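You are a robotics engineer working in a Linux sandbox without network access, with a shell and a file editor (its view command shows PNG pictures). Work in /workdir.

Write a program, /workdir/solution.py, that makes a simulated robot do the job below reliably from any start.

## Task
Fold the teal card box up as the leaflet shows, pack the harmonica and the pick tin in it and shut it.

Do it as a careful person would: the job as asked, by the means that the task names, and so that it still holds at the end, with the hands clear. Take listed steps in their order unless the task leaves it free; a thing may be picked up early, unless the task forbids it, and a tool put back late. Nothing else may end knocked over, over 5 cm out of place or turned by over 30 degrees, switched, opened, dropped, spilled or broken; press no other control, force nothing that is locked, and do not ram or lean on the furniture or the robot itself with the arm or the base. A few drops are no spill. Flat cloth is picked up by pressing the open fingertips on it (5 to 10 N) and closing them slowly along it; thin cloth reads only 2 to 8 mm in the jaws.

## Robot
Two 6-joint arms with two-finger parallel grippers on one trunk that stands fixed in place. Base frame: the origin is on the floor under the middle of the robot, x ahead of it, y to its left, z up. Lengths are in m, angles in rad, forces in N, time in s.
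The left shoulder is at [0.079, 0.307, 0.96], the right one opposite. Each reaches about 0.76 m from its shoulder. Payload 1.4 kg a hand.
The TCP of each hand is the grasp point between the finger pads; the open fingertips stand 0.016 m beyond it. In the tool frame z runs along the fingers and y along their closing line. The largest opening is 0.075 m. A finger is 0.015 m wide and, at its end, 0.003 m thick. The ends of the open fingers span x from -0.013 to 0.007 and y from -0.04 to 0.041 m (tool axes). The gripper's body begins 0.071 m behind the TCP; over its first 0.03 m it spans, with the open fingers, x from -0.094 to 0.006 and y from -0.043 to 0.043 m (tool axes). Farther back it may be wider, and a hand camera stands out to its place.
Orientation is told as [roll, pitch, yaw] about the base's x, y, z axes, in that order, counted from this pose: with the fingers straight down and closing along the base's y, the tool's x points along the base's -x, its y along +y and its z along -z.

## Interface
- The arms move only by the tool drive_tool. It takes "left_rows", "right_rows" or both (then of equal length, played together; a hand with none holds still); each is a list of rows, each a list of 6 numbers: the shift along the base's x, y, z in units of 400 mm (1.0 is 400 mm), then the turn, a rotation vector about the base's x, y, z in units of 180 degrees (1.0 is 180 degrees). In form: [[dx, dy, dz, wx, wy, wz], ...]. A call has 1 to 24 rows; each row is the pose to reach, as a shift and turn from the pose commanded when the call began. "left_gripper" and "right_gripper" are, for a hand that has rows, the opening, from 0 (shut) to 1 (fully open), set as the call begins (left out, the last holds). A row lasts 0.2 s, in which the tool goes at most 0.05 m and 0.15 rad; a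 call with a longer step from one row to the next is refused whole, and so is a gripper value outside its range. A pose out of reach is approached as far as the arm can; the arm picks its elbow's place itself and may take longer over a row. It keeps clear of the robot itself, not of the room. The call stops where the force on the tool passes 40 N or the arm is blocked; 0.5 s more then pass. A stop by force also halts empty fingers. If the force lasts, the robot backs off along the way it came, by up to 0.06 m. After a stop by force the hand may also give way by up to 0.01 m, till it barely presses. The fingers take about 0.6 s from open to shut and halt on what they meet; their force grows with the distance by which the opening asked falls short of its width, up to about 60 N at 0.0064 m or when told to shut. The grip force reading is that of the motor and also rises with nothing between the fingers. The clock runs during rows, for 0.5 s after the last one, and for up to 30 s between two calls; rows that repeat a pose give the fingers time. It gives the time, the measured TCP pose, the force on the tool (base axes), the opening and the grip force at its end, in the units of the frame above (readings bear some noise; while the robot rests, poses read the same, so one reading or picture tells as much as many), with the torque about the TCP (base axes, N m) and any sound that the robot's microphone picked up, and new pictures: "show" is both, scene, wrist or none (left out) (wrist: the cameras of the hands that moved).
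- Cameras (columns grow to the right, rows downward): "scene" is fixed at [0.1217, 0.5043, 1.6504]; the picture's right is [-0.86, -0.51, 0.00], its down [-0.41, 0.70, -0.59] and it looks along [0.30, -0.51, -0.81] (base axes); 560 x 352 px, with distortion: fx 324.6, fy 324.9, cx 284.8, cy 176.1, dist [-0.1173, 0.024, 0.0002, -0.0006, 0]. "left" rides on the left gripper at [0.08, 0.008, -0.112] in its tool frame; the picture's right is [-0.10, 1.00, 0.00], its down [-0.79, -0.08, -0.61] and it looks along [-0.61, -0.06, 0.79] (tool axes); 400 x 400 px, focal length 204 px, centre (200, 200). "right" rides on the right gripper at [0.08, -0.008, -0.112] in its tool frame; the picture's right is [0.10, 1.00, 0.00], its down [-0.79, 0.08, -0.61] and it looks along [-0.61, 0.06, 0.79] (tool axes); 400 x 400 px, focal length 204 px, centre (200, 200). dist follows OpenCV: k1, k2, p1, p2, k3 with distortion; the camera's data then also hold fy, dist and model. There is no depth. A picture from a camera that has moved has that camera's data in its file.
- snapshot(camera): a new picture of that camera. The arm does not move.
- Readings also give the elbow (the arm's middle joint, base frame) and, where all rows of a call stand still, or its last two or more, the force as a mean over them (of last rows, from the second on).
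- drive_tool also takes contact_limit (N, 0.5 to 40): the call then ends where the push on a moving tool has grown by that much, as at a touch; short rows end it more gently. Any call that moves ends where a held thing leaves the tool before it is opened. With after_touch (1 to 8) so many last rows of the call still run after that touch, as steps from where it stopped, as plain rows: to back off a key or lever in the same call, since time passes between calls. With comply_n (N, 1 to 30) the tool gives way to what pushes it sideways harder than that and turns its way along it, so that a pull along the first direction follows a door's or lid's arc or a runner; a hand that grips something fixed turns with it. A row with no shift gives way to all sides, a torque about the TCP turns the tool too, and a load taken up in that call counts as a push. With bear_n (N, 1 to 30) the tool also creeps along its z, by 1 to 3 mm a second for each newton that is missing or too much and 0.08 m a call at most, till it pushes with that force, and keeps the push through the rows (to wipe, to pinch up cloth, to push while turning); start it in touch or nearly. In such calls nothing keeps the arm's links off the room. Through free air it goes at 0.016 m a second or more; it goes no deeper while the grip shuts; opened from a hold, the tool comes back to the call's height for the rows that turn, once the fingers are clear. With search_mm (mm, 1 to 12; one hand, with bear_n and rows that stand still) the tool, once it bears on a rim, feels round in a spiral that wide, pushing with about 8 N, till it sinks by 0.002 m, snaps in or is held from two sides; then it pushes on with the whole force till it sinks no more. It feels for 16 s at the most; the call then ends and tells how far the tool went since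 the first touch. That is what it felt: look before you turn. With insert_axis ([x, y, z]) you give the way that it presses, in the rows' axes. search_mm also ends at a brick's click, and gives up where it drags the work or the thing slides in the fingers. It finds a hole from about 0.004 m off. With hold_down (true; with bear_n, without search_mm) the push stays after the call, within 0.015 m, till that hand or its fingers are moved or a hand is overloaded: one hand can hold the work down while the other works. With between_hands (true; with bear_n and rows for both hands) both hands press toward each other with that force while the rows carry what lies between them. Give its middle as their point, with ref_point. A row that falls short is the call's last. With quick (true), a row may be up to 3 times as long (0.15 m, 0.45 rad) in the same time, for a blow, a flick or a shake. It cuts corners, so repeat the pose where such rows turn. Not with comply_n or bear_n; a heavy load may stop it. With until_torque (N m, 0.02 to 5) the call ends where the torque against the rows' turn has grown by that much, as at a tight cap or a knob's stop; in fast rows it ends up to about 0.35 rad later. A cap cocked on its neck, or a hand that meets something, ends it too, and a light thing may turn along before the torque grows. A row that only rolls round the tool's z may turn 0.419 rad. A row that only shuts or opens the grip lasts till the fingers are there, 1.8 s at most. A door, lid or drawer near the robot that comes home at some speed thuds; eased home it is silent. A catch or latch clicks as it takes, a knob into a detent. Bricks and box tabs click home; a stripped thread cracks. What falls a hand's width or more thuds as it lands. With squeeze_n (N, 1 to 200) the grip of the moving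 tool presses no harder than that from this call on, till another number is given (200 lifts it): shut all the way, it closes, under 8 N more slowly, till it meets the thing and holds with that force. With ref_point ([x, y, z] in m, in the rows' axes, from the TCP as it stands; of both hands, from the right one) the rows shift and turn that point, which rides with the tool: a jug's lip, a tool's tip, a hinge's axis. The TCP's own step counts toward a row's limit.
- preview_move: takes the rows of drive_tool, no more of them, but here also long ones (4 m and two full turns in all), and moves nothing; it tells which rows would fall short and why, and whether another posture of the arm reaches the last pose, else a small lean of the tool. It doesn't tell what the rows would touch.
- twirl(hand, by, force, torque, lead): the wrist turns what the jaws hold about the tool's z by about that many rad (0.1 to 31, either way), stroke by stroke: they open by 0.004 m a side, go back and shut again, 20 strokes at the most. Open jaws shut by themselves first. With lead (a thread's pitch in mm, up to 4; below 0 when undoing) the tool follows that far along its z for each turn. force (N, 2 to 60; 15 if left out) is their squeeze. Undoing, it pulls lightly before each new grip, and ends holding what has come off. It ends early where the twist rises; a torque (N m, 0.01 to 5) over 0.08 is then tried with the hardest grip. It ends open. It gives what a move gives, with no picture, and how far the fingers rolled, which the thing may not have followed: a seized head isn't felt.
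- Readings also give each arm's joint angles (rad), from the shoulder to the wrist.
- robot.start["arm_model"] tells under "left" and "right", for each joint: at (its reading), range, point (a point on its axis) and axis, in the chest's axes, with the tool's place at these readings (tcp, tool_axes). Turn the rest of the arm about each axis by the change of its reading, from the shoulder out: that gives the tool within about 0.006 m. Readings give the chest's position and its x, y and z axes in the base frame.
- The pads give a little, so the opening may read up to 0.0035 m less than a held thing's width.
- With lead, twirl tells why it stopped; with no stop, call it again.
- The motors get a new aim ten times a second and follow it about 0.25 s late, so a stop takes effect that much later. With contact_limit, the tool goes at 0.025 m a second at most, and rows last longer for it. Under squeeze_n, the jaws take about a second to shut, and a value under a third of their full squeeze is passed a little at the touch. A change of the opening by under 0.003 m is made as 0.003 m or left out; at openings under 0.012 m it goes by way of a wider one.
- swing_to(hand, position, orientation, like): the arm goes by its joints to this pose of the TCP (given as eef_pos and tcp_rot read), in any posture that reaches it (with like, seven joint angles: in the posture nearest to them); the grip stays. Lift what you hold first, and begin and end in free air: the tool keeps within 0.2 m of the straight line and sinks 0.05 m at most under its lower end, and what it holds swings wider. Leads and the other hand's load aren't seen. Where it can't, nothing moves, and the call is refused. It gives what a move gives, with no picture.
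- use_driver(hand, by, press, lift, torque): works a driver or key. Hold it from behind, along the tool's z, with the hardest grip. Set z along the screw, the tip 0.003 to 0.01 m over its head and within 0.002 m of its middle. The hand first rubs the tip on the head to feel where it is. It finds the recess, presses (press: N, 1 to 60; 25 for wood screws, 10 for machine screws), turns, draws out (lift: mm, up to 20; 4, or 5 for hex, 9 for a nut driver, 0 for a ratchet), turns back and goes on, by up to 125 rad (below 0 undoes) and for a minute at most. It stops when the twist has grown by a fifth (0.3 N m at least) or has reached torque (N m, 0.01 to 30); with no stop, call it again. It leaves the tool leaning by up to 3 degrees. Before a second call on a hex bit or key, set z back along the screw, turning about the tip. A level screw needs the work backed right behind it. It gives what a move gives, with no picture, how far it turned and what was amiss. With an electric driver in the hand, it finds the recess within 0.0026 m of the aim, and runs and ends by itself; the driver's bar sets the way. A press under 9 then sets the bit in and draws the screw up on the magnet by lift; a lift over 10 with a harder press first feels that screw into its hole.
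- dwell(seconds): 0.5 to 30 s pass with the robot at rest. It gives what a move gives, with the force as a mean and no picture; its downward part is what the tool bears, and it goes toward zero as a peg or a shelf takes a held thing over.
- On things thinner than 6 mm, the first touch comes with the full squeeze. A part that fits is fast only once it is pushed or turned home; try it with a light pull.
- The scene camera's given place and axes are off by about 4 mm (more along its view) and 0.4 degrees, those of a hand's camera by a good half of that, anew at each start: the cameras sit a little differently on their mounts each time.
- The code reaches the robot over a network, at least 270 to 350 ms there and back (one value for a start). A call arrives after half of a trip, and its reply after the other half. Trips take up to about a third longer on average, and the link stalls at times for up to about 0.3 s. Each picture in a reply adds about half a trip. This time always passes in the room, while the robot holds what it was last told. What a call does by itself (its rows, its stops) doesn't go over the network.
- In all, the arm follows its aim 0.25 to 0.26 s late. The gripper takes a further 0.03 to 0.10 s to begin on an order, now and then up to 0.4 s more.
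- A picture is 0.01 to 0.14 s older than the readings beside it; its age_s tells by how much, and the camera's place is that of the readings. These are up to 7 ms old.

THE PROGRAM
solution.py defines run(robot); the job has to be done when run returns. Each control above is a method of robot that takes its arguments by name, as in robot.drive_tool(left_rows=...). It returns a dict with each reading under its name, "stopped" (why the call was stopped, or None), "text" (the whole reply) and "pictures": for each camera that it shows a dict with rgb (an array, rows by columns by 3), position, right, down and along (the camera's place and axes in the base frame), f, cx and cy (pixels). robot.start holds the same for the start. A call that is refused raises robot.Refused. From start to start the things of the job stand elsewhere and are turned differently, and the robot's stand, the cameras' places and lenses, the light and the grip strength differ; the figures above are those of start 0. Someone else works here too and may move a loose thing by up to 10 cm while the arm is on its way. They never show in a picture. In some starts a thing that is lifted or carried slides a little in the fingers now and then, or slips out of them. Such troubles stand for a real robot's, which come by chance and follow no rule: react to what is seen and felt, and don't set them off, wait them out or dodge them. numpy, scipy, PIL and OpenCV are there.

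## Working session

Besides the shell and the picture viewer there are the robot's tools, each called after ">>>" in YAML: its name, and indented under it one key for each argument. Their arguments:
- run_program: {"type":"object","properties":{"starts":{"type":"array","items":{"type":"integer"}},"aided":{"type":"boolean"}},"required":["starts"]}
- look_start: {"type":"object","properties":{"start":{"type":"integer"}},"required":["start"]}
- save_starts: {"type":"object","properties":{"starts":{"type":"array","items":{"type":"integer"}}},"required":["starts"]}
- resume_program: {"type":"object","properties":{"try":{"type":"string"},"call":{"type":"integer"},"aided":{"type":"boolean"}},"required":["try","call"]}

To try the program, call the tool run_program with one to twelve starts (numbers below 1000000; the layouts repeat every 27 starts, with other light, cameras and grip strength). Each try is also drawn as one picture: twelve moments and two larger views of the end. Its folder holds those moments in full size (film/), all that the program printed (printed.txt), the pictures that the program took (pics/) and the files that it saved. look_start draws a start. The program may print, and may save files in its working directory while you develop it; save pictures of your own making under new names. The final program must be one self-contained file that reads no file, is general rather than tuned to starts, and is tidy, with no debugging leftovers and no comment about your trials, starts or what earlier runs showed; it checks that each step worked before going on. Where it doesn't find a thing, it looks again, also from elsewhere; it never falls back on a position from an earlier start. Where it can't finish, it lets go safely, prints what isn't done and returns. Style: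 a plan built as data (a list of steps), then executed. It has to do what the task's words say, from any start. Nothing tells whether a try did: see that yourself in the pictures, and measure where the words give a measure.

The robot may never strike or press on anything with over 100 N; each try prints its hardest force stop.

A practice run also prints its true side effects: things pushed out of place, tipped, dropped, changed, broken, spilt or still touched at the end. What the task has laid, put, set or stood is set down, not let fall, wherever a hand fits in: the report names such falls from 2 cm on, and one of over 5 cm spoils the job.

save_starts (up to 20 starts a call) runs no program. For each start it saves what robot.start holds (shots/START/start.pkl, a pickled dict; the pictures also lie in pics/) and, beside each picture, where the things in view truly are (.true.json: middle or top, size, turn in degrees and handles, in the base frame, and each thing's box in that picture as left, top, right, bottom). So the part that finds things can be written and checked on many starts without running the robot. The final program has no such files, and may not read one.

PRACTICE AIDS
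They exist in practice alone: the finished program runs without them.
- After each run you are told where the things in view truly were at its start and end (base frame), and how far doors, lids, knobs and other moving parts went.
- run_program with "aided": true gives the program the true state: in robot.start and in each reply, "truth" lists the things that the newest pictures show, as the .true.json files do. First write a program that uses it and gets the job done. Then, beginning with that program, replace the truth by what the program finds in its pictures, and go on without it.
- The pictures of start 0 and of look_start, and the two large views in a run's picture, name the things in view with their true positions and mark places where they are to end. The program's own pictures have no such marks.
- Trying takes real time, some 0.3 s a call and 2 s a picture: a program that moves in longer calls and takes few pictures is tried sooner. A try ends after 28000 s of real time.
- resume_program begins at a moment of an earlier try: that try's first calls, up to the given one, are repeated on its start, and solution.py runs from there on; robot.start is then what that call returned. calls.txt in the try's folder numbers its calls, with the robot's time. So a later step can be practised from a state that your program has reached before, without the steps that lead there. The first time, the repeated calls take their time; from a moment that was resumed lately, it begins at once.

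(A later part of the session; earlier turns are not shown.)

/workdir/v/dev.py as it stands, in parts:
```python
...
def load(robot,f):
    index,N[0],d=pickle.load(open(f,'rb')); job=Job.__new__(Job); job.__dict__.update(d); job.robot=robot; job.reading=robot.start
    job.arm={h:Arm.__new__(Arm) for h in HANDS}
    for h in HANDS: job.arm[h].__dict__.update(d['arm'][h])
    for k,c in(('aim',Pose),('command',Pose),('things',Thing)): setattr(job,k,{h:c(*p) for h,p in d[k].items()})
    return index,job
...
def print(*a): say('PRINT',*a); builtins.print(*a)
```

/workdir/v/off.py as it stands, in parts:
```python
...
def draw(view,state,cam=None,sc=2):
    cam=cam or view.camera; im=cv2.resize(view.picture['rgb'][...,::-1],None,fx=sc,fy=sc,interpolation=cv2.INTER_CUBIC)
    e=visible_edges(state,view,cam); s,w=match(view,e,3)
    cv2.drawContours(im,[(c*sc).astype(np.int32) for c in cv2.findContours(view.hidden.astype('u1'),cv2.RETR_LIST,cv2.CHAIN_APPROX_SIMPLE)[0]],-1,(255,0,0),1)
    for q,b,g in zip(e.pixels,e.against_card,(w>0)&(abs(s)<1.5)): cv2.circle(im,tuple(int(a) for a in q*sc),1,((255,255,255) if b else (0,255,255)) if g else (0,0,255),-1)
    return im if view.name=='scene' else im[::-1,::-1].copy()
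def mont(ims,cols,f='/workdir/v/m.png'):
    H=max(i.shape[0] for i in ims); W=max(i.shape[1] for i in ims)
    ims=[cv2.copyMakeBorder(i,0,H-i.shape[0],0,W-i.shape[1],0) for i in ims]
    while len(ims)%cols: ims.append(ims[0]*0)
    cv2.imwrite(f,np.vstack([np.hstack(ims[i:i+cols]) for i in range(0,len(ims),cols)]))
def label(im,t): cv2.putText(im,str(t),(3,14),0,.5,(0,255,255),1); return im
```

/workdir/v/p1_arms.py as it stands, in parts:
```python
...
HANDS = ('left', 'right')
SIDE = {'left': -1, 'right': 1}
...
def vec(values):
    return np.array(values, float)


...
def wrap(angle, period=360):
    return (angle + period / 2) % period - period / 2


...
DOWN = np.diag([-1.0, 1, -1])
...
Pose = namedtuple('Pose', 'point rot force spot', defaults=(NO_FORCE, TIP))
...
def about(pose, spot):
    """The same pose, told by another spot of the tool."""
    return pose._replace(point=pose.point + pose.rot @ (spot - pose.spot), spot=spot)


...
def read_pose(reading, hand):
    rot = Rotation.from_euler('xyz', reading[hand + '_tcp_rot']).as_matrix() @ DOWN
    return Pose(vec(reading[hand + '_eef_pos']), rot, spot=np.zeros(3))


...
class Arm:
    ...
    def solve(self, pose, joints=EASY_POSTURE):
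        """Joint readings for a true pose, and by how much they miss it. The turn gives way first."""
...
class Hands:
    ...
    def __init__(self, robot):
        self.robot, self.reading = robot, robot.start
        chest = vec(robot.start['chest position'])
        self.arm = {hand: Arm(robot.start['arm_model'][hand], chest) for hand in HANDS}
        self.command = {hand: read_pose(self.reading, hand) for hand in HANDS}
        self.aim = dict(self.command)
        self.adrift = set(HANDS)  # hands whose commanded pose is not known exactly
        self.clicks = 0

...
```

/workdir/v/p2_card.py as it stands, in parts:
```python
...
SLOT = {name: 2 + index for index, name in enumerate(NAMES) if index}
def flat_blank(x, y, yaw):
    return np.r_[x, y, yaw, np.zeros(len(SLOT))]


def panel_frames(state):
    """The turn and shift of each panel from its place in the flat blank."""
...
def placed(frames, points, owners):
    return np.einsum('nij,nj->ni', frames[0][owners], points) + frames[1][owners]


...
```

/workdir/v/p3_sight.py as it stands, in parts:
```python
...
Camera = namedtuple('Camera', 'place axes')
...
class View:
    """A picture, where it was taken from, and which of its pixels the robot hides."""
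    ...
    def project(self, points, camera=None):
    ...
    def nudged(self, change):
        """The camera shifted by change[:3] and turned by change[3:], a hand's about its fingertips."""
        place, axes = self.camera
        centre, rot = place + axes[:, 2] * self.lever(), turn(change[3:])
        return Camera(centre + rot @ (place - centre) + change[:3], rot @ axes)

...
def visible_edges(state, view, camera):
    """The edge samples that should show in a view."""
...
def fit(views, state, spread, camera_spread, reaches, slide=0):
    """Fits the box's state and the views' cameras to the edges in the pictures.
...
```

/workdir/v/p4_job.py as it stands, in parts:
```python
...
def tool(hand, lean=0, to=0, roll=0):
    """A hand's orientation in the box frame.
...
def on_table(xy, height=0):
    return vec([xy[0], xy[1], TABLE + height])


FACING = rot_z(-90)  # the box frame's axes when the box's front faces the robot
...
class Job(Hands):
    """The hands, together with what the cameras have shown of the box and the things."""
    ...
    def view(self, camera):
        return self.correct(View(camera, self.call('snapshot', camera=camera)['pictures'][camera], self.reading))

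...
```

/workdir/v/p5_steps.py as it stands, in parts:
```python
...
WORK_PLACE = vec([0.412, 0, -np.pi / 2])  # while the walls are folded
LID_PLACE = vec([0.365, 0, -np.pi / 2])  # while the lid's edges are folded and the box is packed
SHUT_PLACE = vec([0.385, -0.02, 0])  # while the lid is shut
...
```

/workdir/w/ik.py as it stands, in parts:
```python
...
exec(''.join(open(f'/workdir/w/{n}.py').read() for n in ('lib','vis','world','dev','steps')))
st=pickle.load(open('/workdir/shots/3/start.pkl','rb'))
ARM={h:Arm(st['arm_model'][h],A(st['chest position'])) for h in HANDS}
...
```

>>> run_program:
  starts: [0,6,13,16]
  aided: true

```text
start 0: the program ran to its end; ended at 372 s after 196 calls; force stops 1, the hardest at 40 N; side effects: none; picture: runs/068_start0/film.png
truly, at the start (base frame, m): teal card box middle [0.449, -0.129, 0.751], turned -131.0 degrees; harmonica middle [0.522, 0.126, 0.76], turned -89.0 degrees; teal card box inside top [0.451, -0.13, 0.753], turned -131.0 degrees; pick tin middle [0.477, -0.379, 0.759], turned -96.0 degrees; teal card box right back ear middle [0.438, -0.264, 0.751], turned to 0.0 degrees (shut 90.0, open 0.0); teal card box right side middle [0.377, -0.212, 0.751], turned to -0.0 degrees (shut 90.0, open 0.0); teal card box right lid wing middle [0.504, -0.307, 0.751], turned to 0.0 degrees (shut 90.0, open 0.0); teal card box right front ear middle [0.315, -0.158, 0.751], turned to -0.0 degrees (shut 90.0, open 0.0)
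truly, at the end (base frame, m): teal card box middle [0.463, -0.186, 0.752], turned -106.0 degrees; harmonica middle [0.437, 0.275, 0.76], turned 0.0 degrees; teal card box inside top [0.465, -0.186, 0.753], turned -106.0 degrees; pick tin middle [0.474, -0.382, 0.759], turned -96.0 degrees; teal card box right side middle [0.439, -0.273, 0.775], turned to 78.9 degrees (shut 90.0, open 0.0); teal card box right front ear middle [0.392, -0.23, 0.78], turned to 83.2 degrees (shut 90.0, open 0.0); teal card box left front ear middle [0.426, -0.111, 0.779], turned to 83.4 degrees (shut 90.0, open 0.0); teal card box right back ear middle [0.5, -0.263, 0.78], turned to 84.1 degrees (shut 90.0, open 0.0); teal card box left side middle [0.488, -0.099, 0.775], turned to 81.9 degrees (shut 90.0, open 0.0); teal card box inner wall middle [0.388, -0.164, 0.819], turned to 5.7 degrees (shut 90.0, open 0.0); teal card box wall top middle [0.383, -0.163, 0.793], turned to 41.2 degrees (shut 90.0, open 0.0); teal card box front wall middle [0.396, -0.166, 0.771], turned to 54.3 degrees (shut 90.0, open 0.0); teal card box left back ear middle [0.535, -0.14, 0.778], turned to 83.2 degrees (shut 90.0, open 0.0); teal card box back wall middle [0.541, -0.207, 0.752], turned to -0.0 degrees (shut 90.0, open 0.0); teal card box right lid wing middle [0.588, -0.324, 0.752], turned to 1.3 degrees (shut 90.0, open 0.0); teal card box lid middle [0.613, -0.228, 0.751], turned to 0.0 degrees (shut 90.0, open 0.0)
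truly, parts that move: teal card box right back ear turns from 90 (shut) to 0 (open) degrees: 0 at the start, -3.9 to 150.1 on the way, 84.1 at the end; teal card box right side turns from 90 (shut) to 0 (open) degrees: -0 at the start, -0 to 136.4 on the way, 78.9 at the end; teal card box right lid wing turns from 90 (shut) to 0 (open) degrees: 0 at the start, 0 to 1.4 on the way, 1.3 at the end; teal card box right front ear turns from 90 (shut) to 0 (open) degrees: -0 at the start, -3.9 to 147.9 on the way, 83.2 at the end; teal card box left front ear turns from 90 (shut) to 0 (open) degrees: -0 at the start, -13.1 to 148.2 on the way, 83.4 at the end; teal card box inner wall turns from 90 (shut) to 0 (open) degrees: -0 at the start, -1.3 to 17.8 on the way, 5.7 at the end; teal card box wall top turns from 90 (shut) to 0 (open) degrees: -0 at the start, -0 to 73.1 on the way, 41.2 at the end; teal card box left side turns from 90 (shut) to 0 (open) degrees: -0 at the start, -0 to 140.8 on the way, 81.9 at the end
roll the front wall over and lock it: stopped in row 4 (left hand): the arm was blocked (hand on something outside); the commanded pose is now the measured one
FAILED roll the front wall over and lock it

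start 6: the program ran to its end; ended at 419 s after 218 calls; force stops 0; side effects: none; picture: runs/068_start6/film.png
truly, at the start (base frame, m): teal card box middle [0.507, -0.113, 0.751], turned -114.0 degrees; harmonica middle [0.522, 0.142, 0.76], turned -154.0 degrees; teal card box inside top [0.509, -0.114, 0.753], turned -114.0 degrees; pick tin middle [0.544, -0.314, 0.759], turned -92.0 degrees; teal card box right front ear middle [0.386, -0.179, 0.751], turned to -0.0 degrees (shut 90.0, open 0.0); teal card box right side middle [0.461, -0.214, 0.751], turned to -0.0 degrees (shut 90.0, open 0.0)
truly, at the end (base frame, m): teal card box middle [0.496, 0.0, 0.752], turned -83.0 degrees; harmonica middle [0.44, 0.283, 0.76], turned -180.0 degrees; teal card box inside top [0.497, 0.0, 0.753], turned -83.0 degrees; pick tin middle [0.544, -0.314, 0.759], turned -92.0 degrees; teal card box left side middle [0.484, 0.088, 0.775], turned to 85.8 degrees (shut 90.0, open 0.0); teal card box right front ear middle [0.447, -0.067, 0.778], turned to 82.2 degrees (shut 90.0, open 0.0); teal card box right side middle [0.507, -0.088, 0.775], turned to 82.8 degrees (shut 90.0, open 0.0); teal card box left front ear middle [0.432, 0.052, 0.777], turned to 84.1 degrees (shut 90.0, open 0.0); teal card box inner wall middle [0.434, -0.008, 0.802], turned to 57.7 degrees (shut 90.0, open 0.0); teal card box left back ear middle [0.545, 0.07, 0.777], turned to 79.0 degrees (shut 90.0, open 0.0); teal card box wall top middle [0.412, -0.011, 0.792], turned to 52.7 degrees (shut 90.0, open 0.0); teal card box right back ear middle [0.559, -0.055, 0.778], turned to 83.9 degrees (shut 90.0, open 0.0); teal card box front wall middle [0.425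, -0.009, 0.77], turned to 51.9 degrees (shut 90.0, open 0.0); teal card box back wall middle [0.575, 0.011, 0.752], turned to -0.0 degrees (shut 90.0, open 0.0); teal card box left lid wing middle [0.639, 0.119, 0.752], turned to 0.1 degrees (shut 90.0, open 0.0); teal card box right lid wing middle [0.665, -0.077, 0.752], turned to 0.1 degrees (shut 90.0, open 0.0)
truly, parts that move: teal card box right front ear turns from 90 (shut) to 0 (open) degrees: -0 at the start, -1.4 to 148.5 on the way, 82.2 at the end; teal card box right side turns from 90 (shut) to 0 (open) degrees: -0 at the start, -0 to 135 on the way, 82.8 at the end; teal card box left front ear turns from 90 (shut) to 0 (open) degrees: -0 at the start, -24.5 to 148.6 on the way, 84.1 at the end; teal card box inner wall turns from 90 (shut) to 0 (open) degrees: -0 at the start, -0 to 105.3 on the way, 57.7 at the end; teal card box left side turns from 90 (shut) to 0 (open) degrees: -0 at the start, -0 to 145 on the way, 85.8 at the end; teal card box wall top turns from 90 (shut) to 0 (open) degrees: -0 at the start, -0 to 98.7 on the way, 52.7 at the end; teal card box front wall turns from 90 (shut) to 0 (open) degrees: -0 at the start, -0 to 94.4 on the way, 51.9 at the end; teal card box left back ear turns from 90 (shut) to 0 (open) degrees: 0 at the start, -24.5 to 150.4 on the way, 79 at the end
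FAILED roll the front wall over and lock it

start 13: the program ran to its end; ended at 462 s after 235 calls; force stops 0; side effects: none; picture: runs/068_start13/film.png
truly, at the start (base frame, m): teal card box middle [0.462, 0.068, 0.751], turned 92.0 degrees; harmonica middle [0.412, 0.285, 0.76], turned -137.0 degrees; teal card box inside top [0.46, 0.067, 0.753], turned 92.0 degrees; pick tin middle [0.436, -0.198, 0.759], turned -93.0 degrees; teal card box right back ear middle [0.377, 0.174, 0.751], turned to 0.0 degrees (shut 90.0, open 0.0); teal card box right lid wing middle [0.3, 0.16, 0.751], turned to 0.0 degrees (shut 90.0, open 0.0); teal card box right side middle [0.457, 0.178, 0.751], turned to -0.0 degrees (shut 90.0, open 0.0); teal card box back wall middle [0.381, 0.064, 0.751], turned to -0.0 degrees (shut 90.0, open 0.0); teal card box lid middle [0.307, 0.061, 0.751], turned to -0.0 degrees (shut 90.0, open 0.0); teal card box lid flap middle [0.236, 0.058, 0.751], turned to -0.0 degrees (shut 90.0, open 0.0); teal card box right front ear middle [0.539, 0.181, 0.751], turned to -0.0 degrees (shut 90.0, open 0.0); teal card box front wall middle [0.542, 0.071, 0.751], turned to -0.0 degrees (shut 90.0, open 0.0); teal card box left lid wing middle [0.308, -0.038, 0.751], turned to 0.0 degrees (shut 90.0, open 0.0); teal card box left back ear middle [0.387, -0.046, 0.751], turned to 0.0 degrees (shut 90.0, open 0.0); teal card box wall top middle [0.569, 0.072, 0.751], turned to -0.0 degrees (shut 90.0, open 0.0); teal card box left side middle [0.466, -0.043, 0.751], turned to -0.0 degrees (shut 90.0, open 0.0)
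truly, at the end (base frame, m): teal card box middle [0.532, -0.065, 0.751], turned -91.0 degrees; harmonica middle [0.412, 0.285, 0.76], turned -137.0 degrees; teal card box inside top [0.533, -0.065, 0.753], turned -91.0 degrees; pick tin middle [0.399, -0.281, 0.759], turned -107.0 degrees; teal card box right side middle [0.53, -0.154, 0.775], turned to 83.0 degrees (shut 90.0, open 0.0); teal card box right front ear middle [0.474, -0.124, 0.778], turned to 84.0 degrees (shut 90.0, open 0.0); teal card box left side middle [0.534, 0.025, 0.775], turned to 80.6 degrees (shut 90.0, open 0.0); teal card box left front ear middle [0.477, -0.002, 0.779], turned to 84.2 degrees (shut 90.0, open 0.0); teal card box inner wall middle [0.471, -0.063, 0.804], turned to 54.0 degrees (shut 90.0, open 0.0); teal card box right back ear middle [0.589, -0.13, 0.778], turned to 77.9 degrees (shut 90.0, open 0.0); teal card box wall top middle [0.448, -0.063, 0.793], turned to 52.7 degrees (shut 90.0, open 0.0); teal card box front wall middle [0.461, -0.063, 0.771], turned to 53.7 degrees (shut 90.0, open 0.0); teal card box left back ear middle [0.596, 0.0, 0.779], turned to 68.5 degrees (shut 90.0, open 0.0); teal card box back wall middle [0.612, -0.067, 0.751], turned to 0.0 degrees (shut 90.0, open 0.0); teal card box right lid wing middle [0.687, -0.168, 0.752], turned to 0.1 degrees (shut 90.0, open 0.0); red plug middle [0.562, -0.391, 0.757], turned 90.0 degrees
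truly, parts that move: teal card box right back ear turns from 90 (shut) to 0 (open) degrees: 0 at the start, -14.3 to 148.1 on the way, 77.9 at the end; teal card box right lid wing turns from 90 (shut) to 0 (open) degrees: 0 at the start, 0 to 0.3 on the way, 0.1 at the end; teal card box right side turns from 90 (shut) to 0 (open) degrees: -0 at the start, -0 to 141.4 on the way, 83 at the end; teal card box back wall turns from 90 (shut) to 0 (open) degrees: -0 at the start, -0.3 to 2.6 on the way, 0 at the end; teal card box lid turns from 90 (shut) to 0 (open) degrees: -0 at the start, -0.2 to 0.1 on the way, 0 at the end; teal card box lid flap turns from 90 (shut) to 0 (open) degrees: -0 at the start, -0 to 0.2 on the way, 0.1 at the end; teal card box right front ear turns from 90 (shut) to 0 (open) degrees: -0 at the start, -14.3 to 148.3 on the way, 84 at the end; teal card box front wall turns from 90 (shut) to 0 (open) degrees: -0 at the start, -0.1 to 94.3 on the way, 53.7 at the end
FAILED roll the front wall over and lock it

start 16: the program ran to its end; ended at 493 s after 290 calls; force stops 0; side effects: none; picture: runs/068_start16/film.png
truly, at the start (base frame, m): teal card box middle [0.442, -0.026, 0.751], turned -10.0 degrees; harmonica middle [0.465, 0.302, 0.76], turned 9.0 degrees; teal card box inside top [0.442, -0.025, 0.753], turned -10.0 degrees; pick tin middle [0.485, -0.234, 0.759], turned -88.0 degrees; green plug middle [0.562, -0.474, 0.757], turned 90.0 degrees; red plug middle [0.562, -0.433, 0.757], turned 90.0 degrees; green plug middle [0.562, -0.516, 0.757], turned 90.0 degrees; red plug middle [0.562, -0.391, 0.757], turned 90.0 degrees; teal card box left lid wing middle [0.372, 0.146, 0.751],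 turned to 0.0 degrees (shut 90.0, open 0.0); teal card box inner wall middle [0.419, -0.158, 0.751], turned to -0.0 degrees (shut 90.0, open 0.0); teal card box lid flap middle [0.481, 0.196, 0.751], turned to 0.0 degrees (shut 90.0, open 0.0); teal card box wall top middle [0.424, -0.132, 0.751], turned to -0.0 degrees (shut 90.0, open 0.0)
truly, at the end (base frame, m): teal card box middle [0.474, 0.018, 0.752], turned -83.0 degrees; harmonica middle [0.465, 0.302, 0.76], turned 9.0 degrees; teal card box inside top [0.476, 0.019, 0.753], turned -83.0 degrees; pick tin middle [0.44, -0.273, 0.759], turned -97.0 degrees; teal card box left side middle [0.463, 0.106, 0.775], turned to 85.1 degrees (shut 90.0, open 0.0); teal card box right front ear middle [0.426, -0.049, 0.778], turned to 82.6 degrees (shut 90.0, open 0.0); teal card box right side middle [0.486, -0.07, 0.775], turned to 84.1 degrees (shut 90.0, open 0.0); teal card box left front ear middle [0.411, 0.07, 0.777], turned to 83.5 degrees (shut 90.0, open 0.0); teal card box inner wall middle [0.412, 0.01, 0.801], turned to 60.4 degrees (shut 90.0, open 0.0); teal card box left back ear middle [0.522, 0.087, 0.777], turned to 82.9 degrees (shut 90.0, open 0.0); teal card box wall top middle [0.39, 0.007, 0.791], turned to 52.4 degrees (shut 90.0, open 0.0); teal card box right back ear middle [0.538, -0.037, 0.778], turned to 83.3 degrees (shut 90.0, open 0.0); teal card box front wall middle [0.403, 0.009, 0.77], turned to 50.9 degrees (shut 90.0, open 0.0); teal card box back wall middle [0.554, 0.029, 0.752], turned to -0.0 degrees (shut 90.0, open 0.0); teal card box left lid wing middle [0.618, 0.137, 0.752], turned to 0.0 degrees (shut 90.0, open 0.0); teal card box right lid wing middle [0.644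, -0.059, 0.752], turned to 0.3 degrees (shut 90.0, open 0.0)
truly, parts that move: teal card box left lid wing turns from 90 (shut) to 0 (open) degrees: 0 at the start, 0 to 0 on the way, 0 at the end; teal card box inner wall turns from 90 (shut) to 0 (open) degrees: -0 at the start, -0 to 106.1 on the way, 60.4 at the end; teal card box lid flap turns from 90 (shut) to 0 (open) degrees: 0 at the start, 0 to 0.2 on the way, 0.2 at the end; teal card box wall top turns from 90 (shut) to 0 (open) degrees: -0 at the start, -0 to 96.1 on the way, 52.4 at the end; teal card box lid turns from 90 (shut) to 0 (open) degrees: -0 at the start, -0.2 to 0.2 on the way, -0 at the end; teal card box left back ear turns from 90 (shut) to 0 (open) degrees: 0 at the start, -21.3 to 150.6 on the way, 82.9 at the end; teal card box back wall turns from 90 (shut) to 0 (open) degrees: -0 at the start, -0.3 to 1.2 on the way, -0 at the end; teal card box right lid wing turns from 90 (shut) to 0 (open) degrees: 0 at the start, 0 to 0.3 on the way, 0.3 at the end
FAILED roll the front wall over and lock it
```

```bash
cd /workdir; ls -d runs/06[8-9]* runs/07*; v/L "06[89]" "==|TRUE|PRINT|calib|err \[|stopped|reach|ITEM|real" 170;  v/L "07" "==|TRUE|PRINT|calib|err \[|stopped|reach|ITEM|real" 170
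```

```text
runs/068_start0
runs/068_start13
runs/068_start16
runs/068_start6
##### /workdir/runs/068_start0
== [0] find the blank (real 0s)
calibrated 16 of 16 (450,-126,229.4)  [27.2s]
   err [1.4 2.6 0.4]
== [34] find the things to pack (real 68s)
   ITEM harmonica [0.522, 0.126, 0.76] -89.0 0 in box -238,-110,10
   ITEM pick tin [0.477, -0.379, 0.759] -96.0 0 in box 174,185,9
== [36] clear the harmonica away (real 79s)
   ITEM harmonica [0.522, 0.126, 0.76] -89.0 0 in box -238,-110,10
   ITEM harmonica [0.437, 0.275, 0.76] 0.0 0 in box -296,-272,10
== [46] lay the blank in place (real 98s)
   TRUE (434,-44,253.0)   
== [52] lay the blank in place (real 114s)
   TRUE (423,-19,262.0)   
== [58] lay the blank in place (real 127s)
   TRUE (418,-11,266.0)   
== [64] fold the left side up (real 139s)
   TRUE (418,-11,265.0) ls=82  
== [83] fold the right side up (real 185s)
   TRUE (418,-7,266.0) rs=80 ls=82  
== [103] fold the left ears in (real 229s)
   TRUE (418,-6,266.0) rs=80 ls=79 lfe=84 lbe=84  
== [121] fold the right ears in (real 288s)
   TRUE (415,-8,265.0) rs=76 ls=79 rfe=83 lfe=84 rbe=85 lbe=84  
== [139] start the front wall (real 344s)
   TRUE (410,-3,-90.0) rs=77 ls=79 rfe=82 lfe=83 rbe=85 lbe=84 fw=23  
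== [148] roll the front wall over and lock it (real 371s)
   TRUE (494,-169,-119.0) rs=80 ls=83 rfe=83 lfe=84 rbe=84 lbe=83 fw=51 wt=36 iw=4 tilt 11 
== [167] roll the front wall over and lock it (real 418s)
  !! {'left reach': '24@17/18 [ 0.71  1.3   0.72  0.48  1.17 -0.62]'}
#168 322s l -45,26,7 aim -26,20,0 f 0,0,-18 w0.0 | r 45,-171,78 aim 16,-168,95 f 0,0,0 w1.9 |  stopped in row 21 (left hand): the arm was blocked; the commanded pose is n
  !! {'left reach': '24@0/1 [ 0.71  1.3   0.72  0.48  1.17 -0.62]'}
#169 324s l -49,27,9 aim -26,20,0 f 0,0,-18 w0.0 | r 44,-171,78 aim 16,-168,95 f 0,0,0 w1.9 |  stopped in row 4 (left hand): the arm was blocked (hand on something outsid
PRINT roll the front wall over and lock it: stopped in row 4 (left hand): the arm was blocked (hand on something outside); the commanded pose is now the measured one
  !! {'left reach': '4@5/6 [ 0.69  1.06  0.72  0.62  1.23 -0.6 ]'}
  !! {'left reach': '9@5/6 [ 0.63  0.98  0.72  1.06  1.42 -0.39]'}
   TRUE (404,-162,-123.0) rs=80 ls=83 lfe=84 rbe=84 lbe=83 fw=43 wt=41 iw=5  
== [175] roll the front wall over and lock it (real 442s)
  !! {'left reach': '13@17/18 [ 0.8   1.25  0.72  0.79  1.16 -0.67]', 'right body': '0.17,0.17@17'}
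#176 337s l -27,8,8 aim -26,20,0 f 0,0,-18 w0.0 | r 18,-170,96 aim 16,-168,95 f 0,0,0 w0.0 |  stopped in row 16 (left hand): the force on the tool passed its limit at 40 
  !! {'left reach': '13@2/3 [ 0.8   1.25  0.72  0.79  1.16 -0.67]', 'right body': '0.17,0.17@2'}
  !! {'left reach': '7@13/14 [0.51 1.07 0.72 1.17 0.95 0.05]', 'hands': '-6@3/14'}
  !! {'left reach': '5@0/8 [0.55 1.1  0.72 1.18 0.95 0.06]', 'hands': '17@3/8'}
   TRUE (463,-186,-106.0) rs=79 ls=82 rfe=83 lfe=83 rbe=84 lbe=83 fw=54 wt=41 iw=6  
PRINT FAILED roll the front wall over and lock it
real 480s
##### /workdir/runs/068_start13
== [0] find the blank (real 0s)
calibrated 16 of 16 (450,68,92.3)  [26.6s]
   err [-12.1  -0.5   0.3]
== [34] find the things to pack (real 68s)
   ITEM harmonica [0.412, 0.285, 0.76] -137.0 0 in box 219,29,10
   ITEM pick tin [0.436, -0.198, 0.759] -93.0 0 in box -265,24,9
== [36] clear the pick tin away (real 79s)
   ITEM pick tin [0.436, -0.198, 0.759] -93.0 0 in box -265,24,9
   ITEM pick tin [0.399, -0.281, 0.759] -107.0 0 in box -346,65,9
== [46] lay the blank in place (real 96s)
   TRUE (487,45,123.0)   
== [52] lay the blank in place (real 111s)
   TRUE (480,49,162.0)   
== [58] lay the blank in place (real 127s)
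   TRUE (459,51,190.0)   
== [64] lay the blank in place (real 144s)
   TRUE (443,41,219.0)   
== [70] lay the blank in place (real 161s)
   TRUE (430,22,252.0)   
== [76] lay the blank in place (real 177s)
   TRUE (420,3,266.0)   
== [82] fold the left side up (real 190s)
   TRUE (420,0,266.0) ls=80  
== [100] fold the right side up (real 233s)
   TRUE (421,9,267.0) rs=10 ls=80  
== [115] fold the right side up (real 267s)
   TRUE (420,9,267.0) rs=83 ls=80  
== [129] fold the left ears in (real 296s)
  !! {'left reach': '2@15/16 [ 0.75  0.42  2.11  0.55  1.58 -2.03]'}
   TRUE (421,11,267.0) rs=83 ls=80 lfe=84 lbe=78  
== [147] fold the right ears in (real 354s)
   TRUE (424,11,268.0) rs=84 ls=80 rfe=84 lfe=84 rbe=78 lbe=67  
== [165] start the front wall (real 411s)
   TRUE (410,-1,-90.0) rs=84 ls=81 rfe=83 lfe=83 rbe=78 lbe=68 fw=23  
== [174] roll the front wall over and lock it (real 437s)
#191 379s l -106,-13,112 aim -140,10,130 f 0,0,0 w0.0 | r 79,-16,110 aim 140,10,130 f 0,0,0 w0.0 |  stopped in row 6 (right hand): the held thing left the tool; the comma
   TRUE (462,-45,-96.0) rs=83 ls=80 rfe=84 lfe=84 rbe=78 lbe=68 fw=53 wt=42 iw=6  
== [194] roll the front wall over and lock it (real 480s)
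  !! {'left reach': '2@13/14 [ 0.56  1.23  0.72  0.94  1.16 -0.53]'}
  !! {'left reach': '2@3/14 [ 0.54  1.2   0.72  0.98  1.16 -0.55]', 'hands': '12@3/14'}
#200 399s r 27,-32,14 aim 16,-17,32 f 0,0,-8 w45.2 |  stopped in row 3 (right hand): the held thing left the tool; the commanded pose is now the measured one
#202 403s r 32,-41,7 aim 16,-23,23 f 0,0,-8 w36.5 |  stopped in row 3 (right hand): the held thing left the tool; the commanded pose is now the measured one
#204 405s r 31,-45,6 aim 16,-29,17 f 0,0,-6 w31.3 |  stopped in row 2 (right hand): the held thing left the tool; the commanded pose is now the measured one
#207 411s r 25,-49,6 aim 16,-45,11 f 0,0,-3 w13.3 |  stopped in row 3 (right hand): the held thing left the tool; the commanded pose is now the measured one
   TRUE (472,-52,-97.0) rs=88 ls=88 rfe=90 lfe=90 rbe=78 lbe=68 fw=90 wt=70 iw=106  
== [215] roll the front wall over and lock it (real 523s)
  !! {'left reach': '5@12/13 [ 0.56  1.23  0.72  0.89  1.17 -0.53]'}
  !! {'left reach': '3@6/14 [ 0.46  1.11  0.72  1.1   1.13 -0.52]', 'hands': '11@3/14'}
   TRUE (532,-65,-91.0) rs=83 ls=81 rfe=84 lfe=84 rbe=78 lbe=68 fw=54 wt=53 iw=54  
PRINT FAILED roll the front wall over and lock it
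real 561s
##### /workdir/runs/068_start16
== [0] find the blank (real 0s)
calibrated 0 of 16 (450,55,168.0)  [6.6s]
   err [  8.  81. 178.]
== [34] find the blank (real 49s)
calibrated 3 of 16 (441,-24,171.9)  [3.7s]
   err [  -0.9    2.  -178.1]
== [68] find the blank (real 97s)
calibrated 16 of 16 (444,-32,349.5)  [12.1s]
   err [ 2.1 -5.7 -0.5]
== [102] find the things to pack (real 158s)
   ITEM harmonica [0.465, 0.302, 0.76] 9.0 0 in box -40,332,10
   ITEM pick tin [0.485, -0.234, 0.759] -88.0 0 in box 77,-191,9
== [104] clear the pick tin away (real 168s)
   ITEM pick tin [0.485, -0.234, 0.759] -88.0 0 in box 77,-191,9
   ITEM pick tin [0.44, -0.273, 0.759] -97.0 0 in box 40,-238,9
== [114] lay the blank in place (real 186s)
   TRUE (433,-34,309.0)   
== [120] lay the blank in place (real 202s)
   TRUE (423,-16,275.0)   
== [126] lay the blank in place (real 218s)
   TRUE (418,-6,271.0)   
== [132] fold the left side up (real 230s)
   TRUE (418,-9,271.0) ls=68  
== [151] fold the left side up (real 270s)
   TRUE (417,-9,271.0) ls=85 lfe=-8 lbe=-8  
== [165] fold the right side up (real 300s)
   TRUE (418,-6,271.0) rs=83 ls=85 rfe=-3 lfe=-8 rbe=-3 lbe=-8  
== [185] fold the left ears in (real 341s)
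   TRUE (416,-5,273.0) rs=83 ls=85 rfe=-3 lfe=84 rbe=-3 lbe=83  
== [203] fold the right ears in (real 399s)
  !! {'right reach': '3@15/16 [ 0.77  0.43  2.12  0.58  1.56 -2.03]'}
  !! {'right reach': '2@23/24 [ 0.64  0.76  1.56  0.8   1.57 -2.03]'}
  !! {'right reach': '2@10/11 [ 0.64  0.76  1.56  0.8   1.57 -2.03]'}
   TRUE (414,-6,272.0) rs=84 ls=83 rfe=83 lfe=83 rbe=84 lbe=83  
== [221] start the front wall (real 457s)
   TRUE (410,4,-90.0) rs=84 ls=82 rfe=82 lfe=82 rbe=84 lbe=83 fw=24  
== [230] roll the front wall over and lock it (real 481s)
#242 406s r 6,-30,42 aim 16,-45,11 f 0,0,-3 w12.6 |  stopped in row 3 (right hand): the held thing left the tool; the commanded pose is now the measured one
   TRUE (424,14,-91.0) rs=84 ls=85 rfe=83 lfe=84 rbe=84 lbe=83 fw=52 wt=55 iw=36  
== [250] roll the front wall over and lock it (real 522s)
#257 435s r 33,-40,7 aim 16,-23,23 f 0,0,-8 w37.2 |  stopped in row 2 (right hand): the held thing left the tool; the commanded pose is now the measured one
#259 438s r 31,-42,7 aim 16,-29,17 f 0,0,-6 w31.2 |  stopped in row 3 (right hand): the held thing left the tool; the commanded pose is now the measured one
#262 442s r 24,-48,7 aim 16,-45,11 f 0,0,-3 w12.4 |  stopped in row 3 (right hand): the held thing left the tool; the commanded pose is now the measured one
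   TRUE (421,17,-92.0) rs=88 ls=88 rfe=90 lfe=90 rbe=83 lbe=83 fw=90 wt=70 iw=106  
== [270] roll the front wall over and lock it (real 561s)
   TRUE (474,18,-83.0) rs=84 ls=85 rfe=83 lfe=84 rbe=83 lbe=83 fw=51 wt=52 iw=60  
PRINT FAILED roll the front wall over and lock it
real 597s
##### /workdir/runs/068_start6
== [0] find the blank (real 0s)
calibrated 16 of 16 (504,-116,245.7)  [26.5s]
   err [-3.3 -2.8 -0.3]
== [34] find the things to pack (real 68s)
   ITEM harmonica [0.522, 0.142, 0.76] -154.0 0 in box -242,-90,10
   ITEM pick tin [0.544, -0.314, 0.759] -92.0 0 in box 164,118,9
== [36] clear the harmonica away (real 78s)
  !! {'left reach': '5@6/9 [0.28 0.97 0.72 1.33 1.6  0.77]'}
   ITEM harmonica [0.522, 0.142, 0.76] -154.0 0 in box -242,-90,10
   ITEM harmonica [0.44, 0.283, 0.76] -180.0 0 in box -337,-222,10
== [46] lay the blank in place (real 96s)
   TRUE (457,-38,259.0)   
== [52] lay the blank in place (real 112s)
   TRUE (424,-8,267.0)   
== [58] lay the blank in place (real 126s)
   TRUE (419,-4,269.0)   
== [64] fold the left side up (real 137s)
   TRUE (420,-9,269.0) ls=68  
== [82] fold the left side up (real 183s)
   TRUE (420,-9,269.0) ls=85 lfe=-10 lbe=-10  
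== [96] fold the right side up (real 216s)
   TRUE (420,-2,269.0) rs=78 ls=85 lfe=-10 lbe=-10  
== [115] fold the left ears in (real 257s)
   TRUE (419,-2,269.0) rs=78 ls=83 lfe=84 lbe=84  
== [133] fold the right ears in (real 315s)
   TRUE (419,-4,269.0) rs=78 ls=82 rfe=84 lfe=84 rbe=85 lbe=79  
== [151] start the front wall (real 372s)
   TRUE (410,3,-90.0) rs=79 ls=83 rfe=83 lfe=83 rbe=85 lbe=79 fw=24  
== [160] roll the front wall over and lock it (real 401s)
   TRUE (440,3,-91.0) rs=79 ls=86 rfe=84 lfe=84 rbe=85 lbe=79 fw=52 wt=50 iw=3  
== [179] roll the front wall over and lock it (real 443s)
#186 362s r 26,-35,8 aim 16,-23,23 f 0,0,-8 w36.0 |  stopped in row 2 (right hand): the held thing left the tool; the commanded pose is now the measured one
#190 368s r 23,-48,6 aim 16,-45,11 f 0,0,-3 w13.2 |  stopped in row 3 (right hand): the held thing left the tool; the commanded pose is now the measured one
   TRUE (440,0,-92.0) rs=88 ls=88 rfe=90 lfe=90 rbe=84 lbe=79 fw=90 wt=70 iw=105  
== [198] roll the front wall over and lock it (real 484s)
   TRUE (496,0,-83.0) rs=83 ls=86 rfe=82 lfe=84 rbe=84 lbe=79 fw=52 wt=53 iw=58  
PRINT FAILED roll the front wall over and lock it
real 515s
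##### /workdir/runs/07*ls: cannot access 'runs/07*': No such file or directory
grep: /workdir/runs/07*/log.txt: No such file or directory
```

```bash
cd /workdir; grep -A3 "^calibrated 16" runs/068*/log.txt | cut -c1-120; cat >> v/off.py <<'E'
def load_rec(run):
    d=glob.glob(f'/workdir/runs/{run}*')[0]; R=pickle.load(open(d+'/rec.pkl','rb')); return {r['n']:r for r in R if r['kind']=='view'},[r for r in R if r['kind']=='track']
def mkview(r):
    V=View(r['name'],r['picture'],r['reading']); V.camera=Camera(*r['camera']); V.truth=r['truth']; V.n=r['n']; return V
def truth_state(s,views):
    T={}; s=s.copy()
    for V in views: T.update(V.truth)
    b=T.get('teal card box') or T.get('teal card box inside')
    if b: s[:2]=(b.get('centre') or b.get('top'))[:2]; s[2]+=np.radians(wrap(b['yaw']-np.degrees(s[2])))
    for n in SLOT:
        if 'teal card box '+n in T: s[SLOT[n]]=np.radians(T['teal card box '+n]['now'])
    return s
def short(n): return ''.join(w[0] for w in n.split())
def show_state(s): return f'({s[0]*1e3:.0f},{s[1]*1e3:.0f},{np.degrees(s[2]):.1f}) '+' '.join(f'{short(n)}={np.degrees(s[SLOT[n]]):.0f}' for n in SLOT if abs(s[SLOT[n]])>.03)
E
cat > v/t2.py <<'E'
exec(open('/workdir/v/off.py').read())
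V,T=load_rec(sys.argv[1]); ims=[]
for i in map(int,sys.argv[2:]):
    t=T[i]; views=[mkview(V[n]) for n in t['ns']]; s=truth_state(t['prior'],views); t0=time.time()
    r=fit(views,s,np.r_[.01,.01,.05,np.full(14,.03)],(.0016,.006),(10,5,3,2))
    print(i,t['step'],show_state(s),'\n   ',show_state(r.state),r.found.sum(),r.seen.sum(),f'{time.time()-t0:.2f}s')
    for v,c in zip(views,r.cameras): ims.append(label(draw(v,r.state,c,2)[100:700,60:760],f'{i} {v.name}'))
mont(ims,2)
E
python3 v/t2.py 068_start13 8 10
```

```text
runs/068_start0/log.txt:calibrated 16 of 16 (450,-126,229.4)  [27.2s]
runs/068_start0/log.txt-   left [-0.3  0.7 -0.1 -0.3  0.5 -0.7] [-4.4  0.9 -1. ]
runs/068_start0/log.txt-   right [ 0.1 -1.1  1.3 -1.8 -0.4  1.2] [-0.2  0.8  2.6]
runs/068_start0/log.txt-   err [1.4 2.6 0.4]
--
runs/068_start13/log.txt:calibrated 16 of 16 (450,68,92.3)  [26.6s]
runs/068_start13/log.txt-   left [-0.6  1.1  0.1  2.5  0.4  0.2] [ 0.4 -1.9  1. ]
runs/068_start13/log.txt-   right [ 0.4 -0.3  1.1  0.9  0.3 -1.1] [ 0.7  2.3 -0.2]
runs/068_start13/log.txt-   err [-12.1  -0.5   0.3]
--
runs/068_start16/log.txt:calibrated 16 of 16 (444,-32,349.5)  [12.1s]
runs/068_start16/log.txt-   left [ 1.7 -1.6  1.8 -2.6  2.9  3.8] [ 0.3 -0.8 -1. ]
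runs/068_start16/log.txt-   right [-0.4  0.6 -0.6  1.1  1.5  2.4] [-1.3 -0.2  0.1]
runs/068_start16/log.txt-   err [ 2.1 -5.7 -0.5]
--
runs/068_start6/log.txt:calibrated 16 of 16 (504,-116,245.7)  [26.5s]
runs/068_start6/log.txt-   left [-0.4  0.5 -0.2  0.4 -1.7 -1.6] [-0.3 -0.5 -1.2]
runs/068_start6/log.txt-   right [-0.3  0.2  0.2  0.4  0.6 -1. ] [-2.7  0.4  1. ]
runs/068_start6/log.txt-   err [-3.3 -2.8 -0.3]
8 fold the right side up (420,9,267.0) rs=83 ls=80 
    (409,11,267.0) rs=81 ls=78 714 767 0.13s
10 fold the right ears in (424,11,268.0) rs=84 ls=80 rfe=84 lfe=84 rbe=78 lbe=67 
    (414,11,268.2) rs=82 ls=80 rfe=85 lfe=85 rbe=78 lbe=67 695 757 0.17s
```

View /workdir/v/m.png

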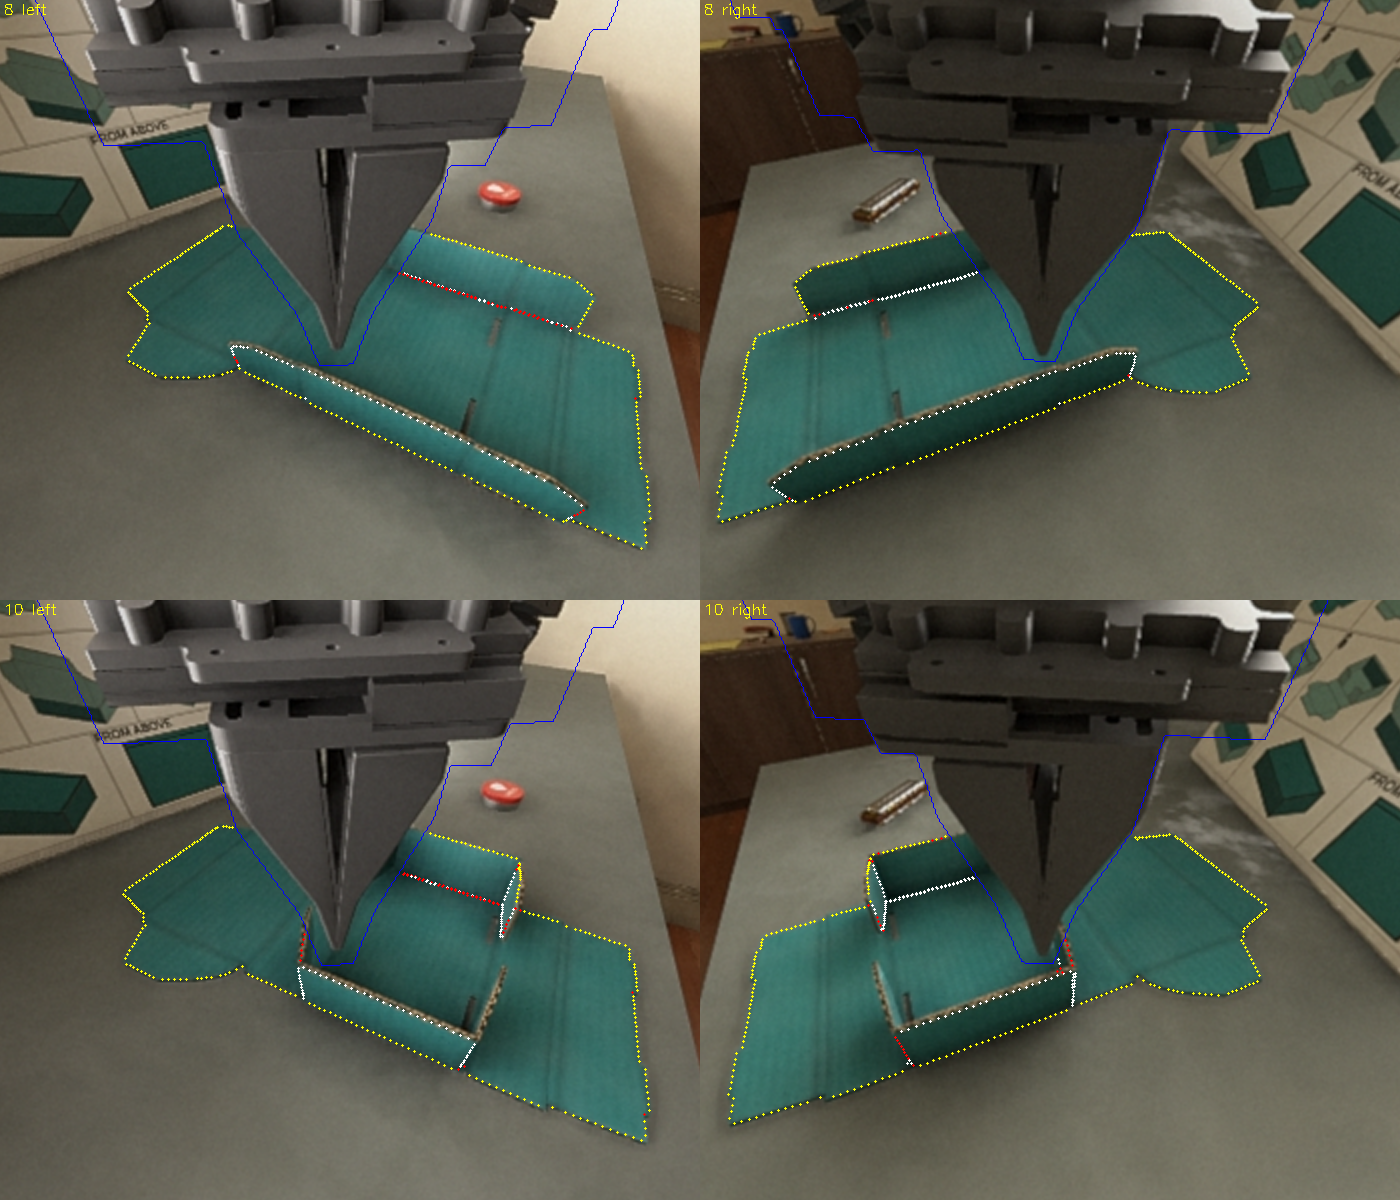

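```bash
cd /workdir; cat > v/t3.py <<'E'
exec(open('/workdir/v/off.py').read())
st=pickle.load(open('/workdir/shots/3/start.pkl','rb'))
class R: start=st
job=Job(R)
def fake(poses,width=0):
    rd=dict(st); views=[]
    for h in HANDS:
        p=about(poses[h],np.zeros(3)); rd[h+'_eef_pos']=p.point; rd[h+'_tcp_rot']=Rotation.from_matrix(p.rot@DOWN).as_euler('xyz'); rd[h+'_width']=width
        rd[h+'_elbow']=[.2,-.3*SIDE[h],1.15]
    for h in HANDS:
        p=about(poses[h],np.zeros(3)); p0=read_pose(st,h); c=st['pictures'][h]; M=p.rot@p0.rot.T
        pic=dict(c,position=p.point+M@(vec(c['position'])-p0.point),right=M@c['right'],down=M@c['down'],along=M@c['along'])
        views.append(View(h,pic,rd))
    return views
def S(place,**k):
    s=flat_blank(*place)
    for n in SLOT: s[SLOT[n]]=np.radians(k.get(short(n),0))
    return s
walls=dict(rs=84,ls=84,rfe=84,lfe=84,rbe=84,lbe=84); front=dict(walls,rs=89,ls=89,rfe=90,lfe=90,fw=90,wt=90,iw=90)
cases=[(S(WORK_PLACE,**walls),['rs','ls','rfe','lfe','rbe','lbe']),(S(LID_PLACE,**front,bw=22,l=5,rlw=94,llw=94),['bw','rlw','llw','lf','iw']),(S(LID_PLACE,**front,bw=35,l=8,rlw=94,llw=94,lf=58),['bw','lf']),(S(SHUT_PLACE,**front,bw=90,l=90,rlw=92,llw=92,lf=88),['bw','l'])]
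def score(ahead,aside,height,lean,to,roll,verbose=False):
    out=[]
    for s,names in cases:
        poses={h:Pose(on_table(s[:2]+vec([ahead,-aside*SIDE[h]])/1000,height/1000),FACING@tool(h,lean,to,roll)) for h in HANDS}
        q,miss=job.arm['left'].solve(poses['left'])
        if miss>.001: return None
        H=np.diag(np.r_[1/.05**2,1/.05**2,np.ones(1),np.full(14,1/.03**2),np.tile(np.repeat([1/.0016**2,1/.006**2],3),2)])
        idx=[SLOT[n] for n in SLOT if short(n) in names]; H[idx,idx]=1; cnt=np.zeros(15,int)
        for k,v in enumerate(fake(poses)):
            e=visible_edges(s,v,v.camera); J=np.zeros((len(e.pixels),29)); cnt+=np.bincount(e.owners,minlength=15)
            for j in range(17): d=s.copy(); d[j]+=1e-5; J[:,j]=((v.project(placed(panel_frames(d),e.points,e.owners))-e.pixels)*e.normals).sum(1)/1e-5
            for j in range(6): J[:,17+6*k+j]=((v.project(placed(panel_frames(s),e.points,e.owners),v.nudged(np.eye(6)[j]*1e-5))-e.pixels)*e.normals).sum(1)/1e-5
            H+=J.T@(J*np.where(e.against_card,.3,1)[:,None])/9
        sd=np.sqrt(np.diag(np.linalg.inv(H))); out.append(' '.join(f'{short(n)}:{np.degrees(sd[SLOT[n]]):.1f}' for n in SLOT if short(n) in names)+f' xy{sd[0]*1e3:.1f},{sd[1]*1e3:.1f} n{cnt.sum()}')
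    return out
for c in [(10,140,130,12,80,60),(10,100,130,22,80,60),(30,100,130,25,70,60),(30,90,150,25,80,70),(40,80,130,25,80,75),(50,80,140,20,70,60),(60,80,140,25,60,50),(40,70,170,20,80,70),(60,70,130,22,90,90),(20,110,130,35,80,70)]:
    print(c,score(*c))
E
python3 v/t3.py
```

```text
(10, 140, 130, 12, 80, 60) ['rs:1.6 ls:1.6 rfe:1.8 lfe:1.8 rbe:12.4 lbe:19.5 xy1.5,1.3 n743', 'iw:57.3 bw:1.2 lf:4.0 rlw:3.8 llw:3.8 xy1.4,1.3 n733', 'bw:1.1 lf:1.9 xy1.4,1.3 n774', 'bw:1.4 l:2.2 xy1.4,1.5 n492']
(10, 100, 130, 22, 80, 60) ['rs:1.3 ls:1.3 rfe:1.6 lfe:1.6 rbe:2.3 lbe:2.3 xy1.4,1.2 n852', 'iw:57.3 bw:1.1 lf:3.0 rlw:3.0 llw:3.0 xy1.4,1.3 n936', 'bw:1.1 lf:1.7 xy1.4,1.2 n1001', 'bw:1.0 l:1.3 xy1.4,1.3 n685']
(30, 100, 130, 25, 70, 60) ['rs:1.2 ls:1.2 rfe:1.5 lfe:1.5 rbe:1.5 lbe:1.5 xy1.4,1.2 n937', 'iw:35.1 bw:1.0 lf:3.0 rlw:3.1 llw:3.1 xy1.3,1.2 n1152', 'bw:1.0 lf:1.8 xy1.3,1.2 n1213', 'bw:1.0 l:1.2 xy1.3,1.3 n684']
(30, 90, 150, 25, 80, 70) ['rs:1.1 ls:1.1 rfe:1.2 lfe:1.2 rbe:1.7 lbe:1.7 xy1.4,1.2 n1047', 'iw:2.1 bw:1.0 lf:2.7 rlw:2.2 llw:2.2 xy1.4,1.2 n1418', 'bw:1.0 lf:1.3 xy1.4,1.2 n1527', 'bw:0.9 l:1.2 xy1.4,1.3 n724']
(40, 80, 130, 25, 80, 75) ['rs:1.0 ls:1.0 rfe:1.2 lfe:1.2 rbe:3.2 lbe:3.0 xy1.3,1.2 n916', 'iw:2.0 bw:0.9 lf:2.4 rlw:2.1 llw:2.0 xy1.3,1.2 n1329', 'bw:0.9 lf:1.2 xy1.3,1.2 n1436', 'bw:0.9 l:1.2 xy1.3,1.3 n724']
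(50, 80, 140, 20, 70, 60) ['rs:1.0 ls:1.0 rfe:1.0 lfe:1.0 rbe:1.4 lbe:1.4 xy1.3,1.2 n951', 'iw:1.9 bw:1.1 lf:3.6 rlw:2.7 llw:2.7 xy1.3,1.2 n1325', 'bw:1.1 lf:1.5 xy1.3,1.2 n1396', 'bw:0.9 l:1.4 xy1.4,1.3 n671']
(60, 80, 140, 25, 60, 50) ['rs:1.0 ls:1.0 rfe:0.9 lfe:0.9 rbe:1.4 lbe:1.4 xy1.4,1.3 n852', 'iw:1.9 bw:1.0 lf:3.6 rlw:2.5 llw:2.5 xy1.4,1.2 n1271', 'bw:1.0 lf:1.9 xy1.4,1.2 n1331', 'bw:0.8 l:1.2 xy1.3,1.3 n701']
(40, 70, 170, 20, 80, 70) ['rs:1.0 ls:1.0 rfe:1.2 lfe:1.2 rbe:1.9 lbe:1.9 xy1.4,1.3 n1013', 'iw:2.0 bw:1.0 lf:3.1 rlw:1.9 llw:1.9 xy1.4,1.3 n1416', 'bw:1.0 lf:1.2 xy1.4,1.2 n1517', 'bw:0.9 l:1.5 xy1.4,1.4 n713']
(60, 70, 130, 22, 90, 90) ['rs:1.0 ls:1.0 rfe:1.4 lfe:1.4 rbe:57.3 lbe:57.3 xy1.3,1.2 n893', 'iw:2.1 bw:0.9 lf:2.2 rlw:1.9 llw:1.9 xy1.3,1.2 n1252', 'bw:0.9 lf:0.9 xy1.3,1.2 n1383', 'bw:0.9 l:1.2 xy1.3,1.3 n661']
(20, 110, 130, 35, 80, 70) ['rs:1.3 ls:1.3 rfe:1.5 lfe:1.5 rbe:1.7 lbe:1.6 xy1.3,1.2 n991', 'iw:2.5 bw:0.9 lf:2.2 rlw:2.6 llw:2.6 xy1.3,1.2 n1392', 'bw:0.9 lf:1.6 xy1.3,1.2 n1508', 'bw:1.2 l:1.6 xy1.4,1.3 n728']
```

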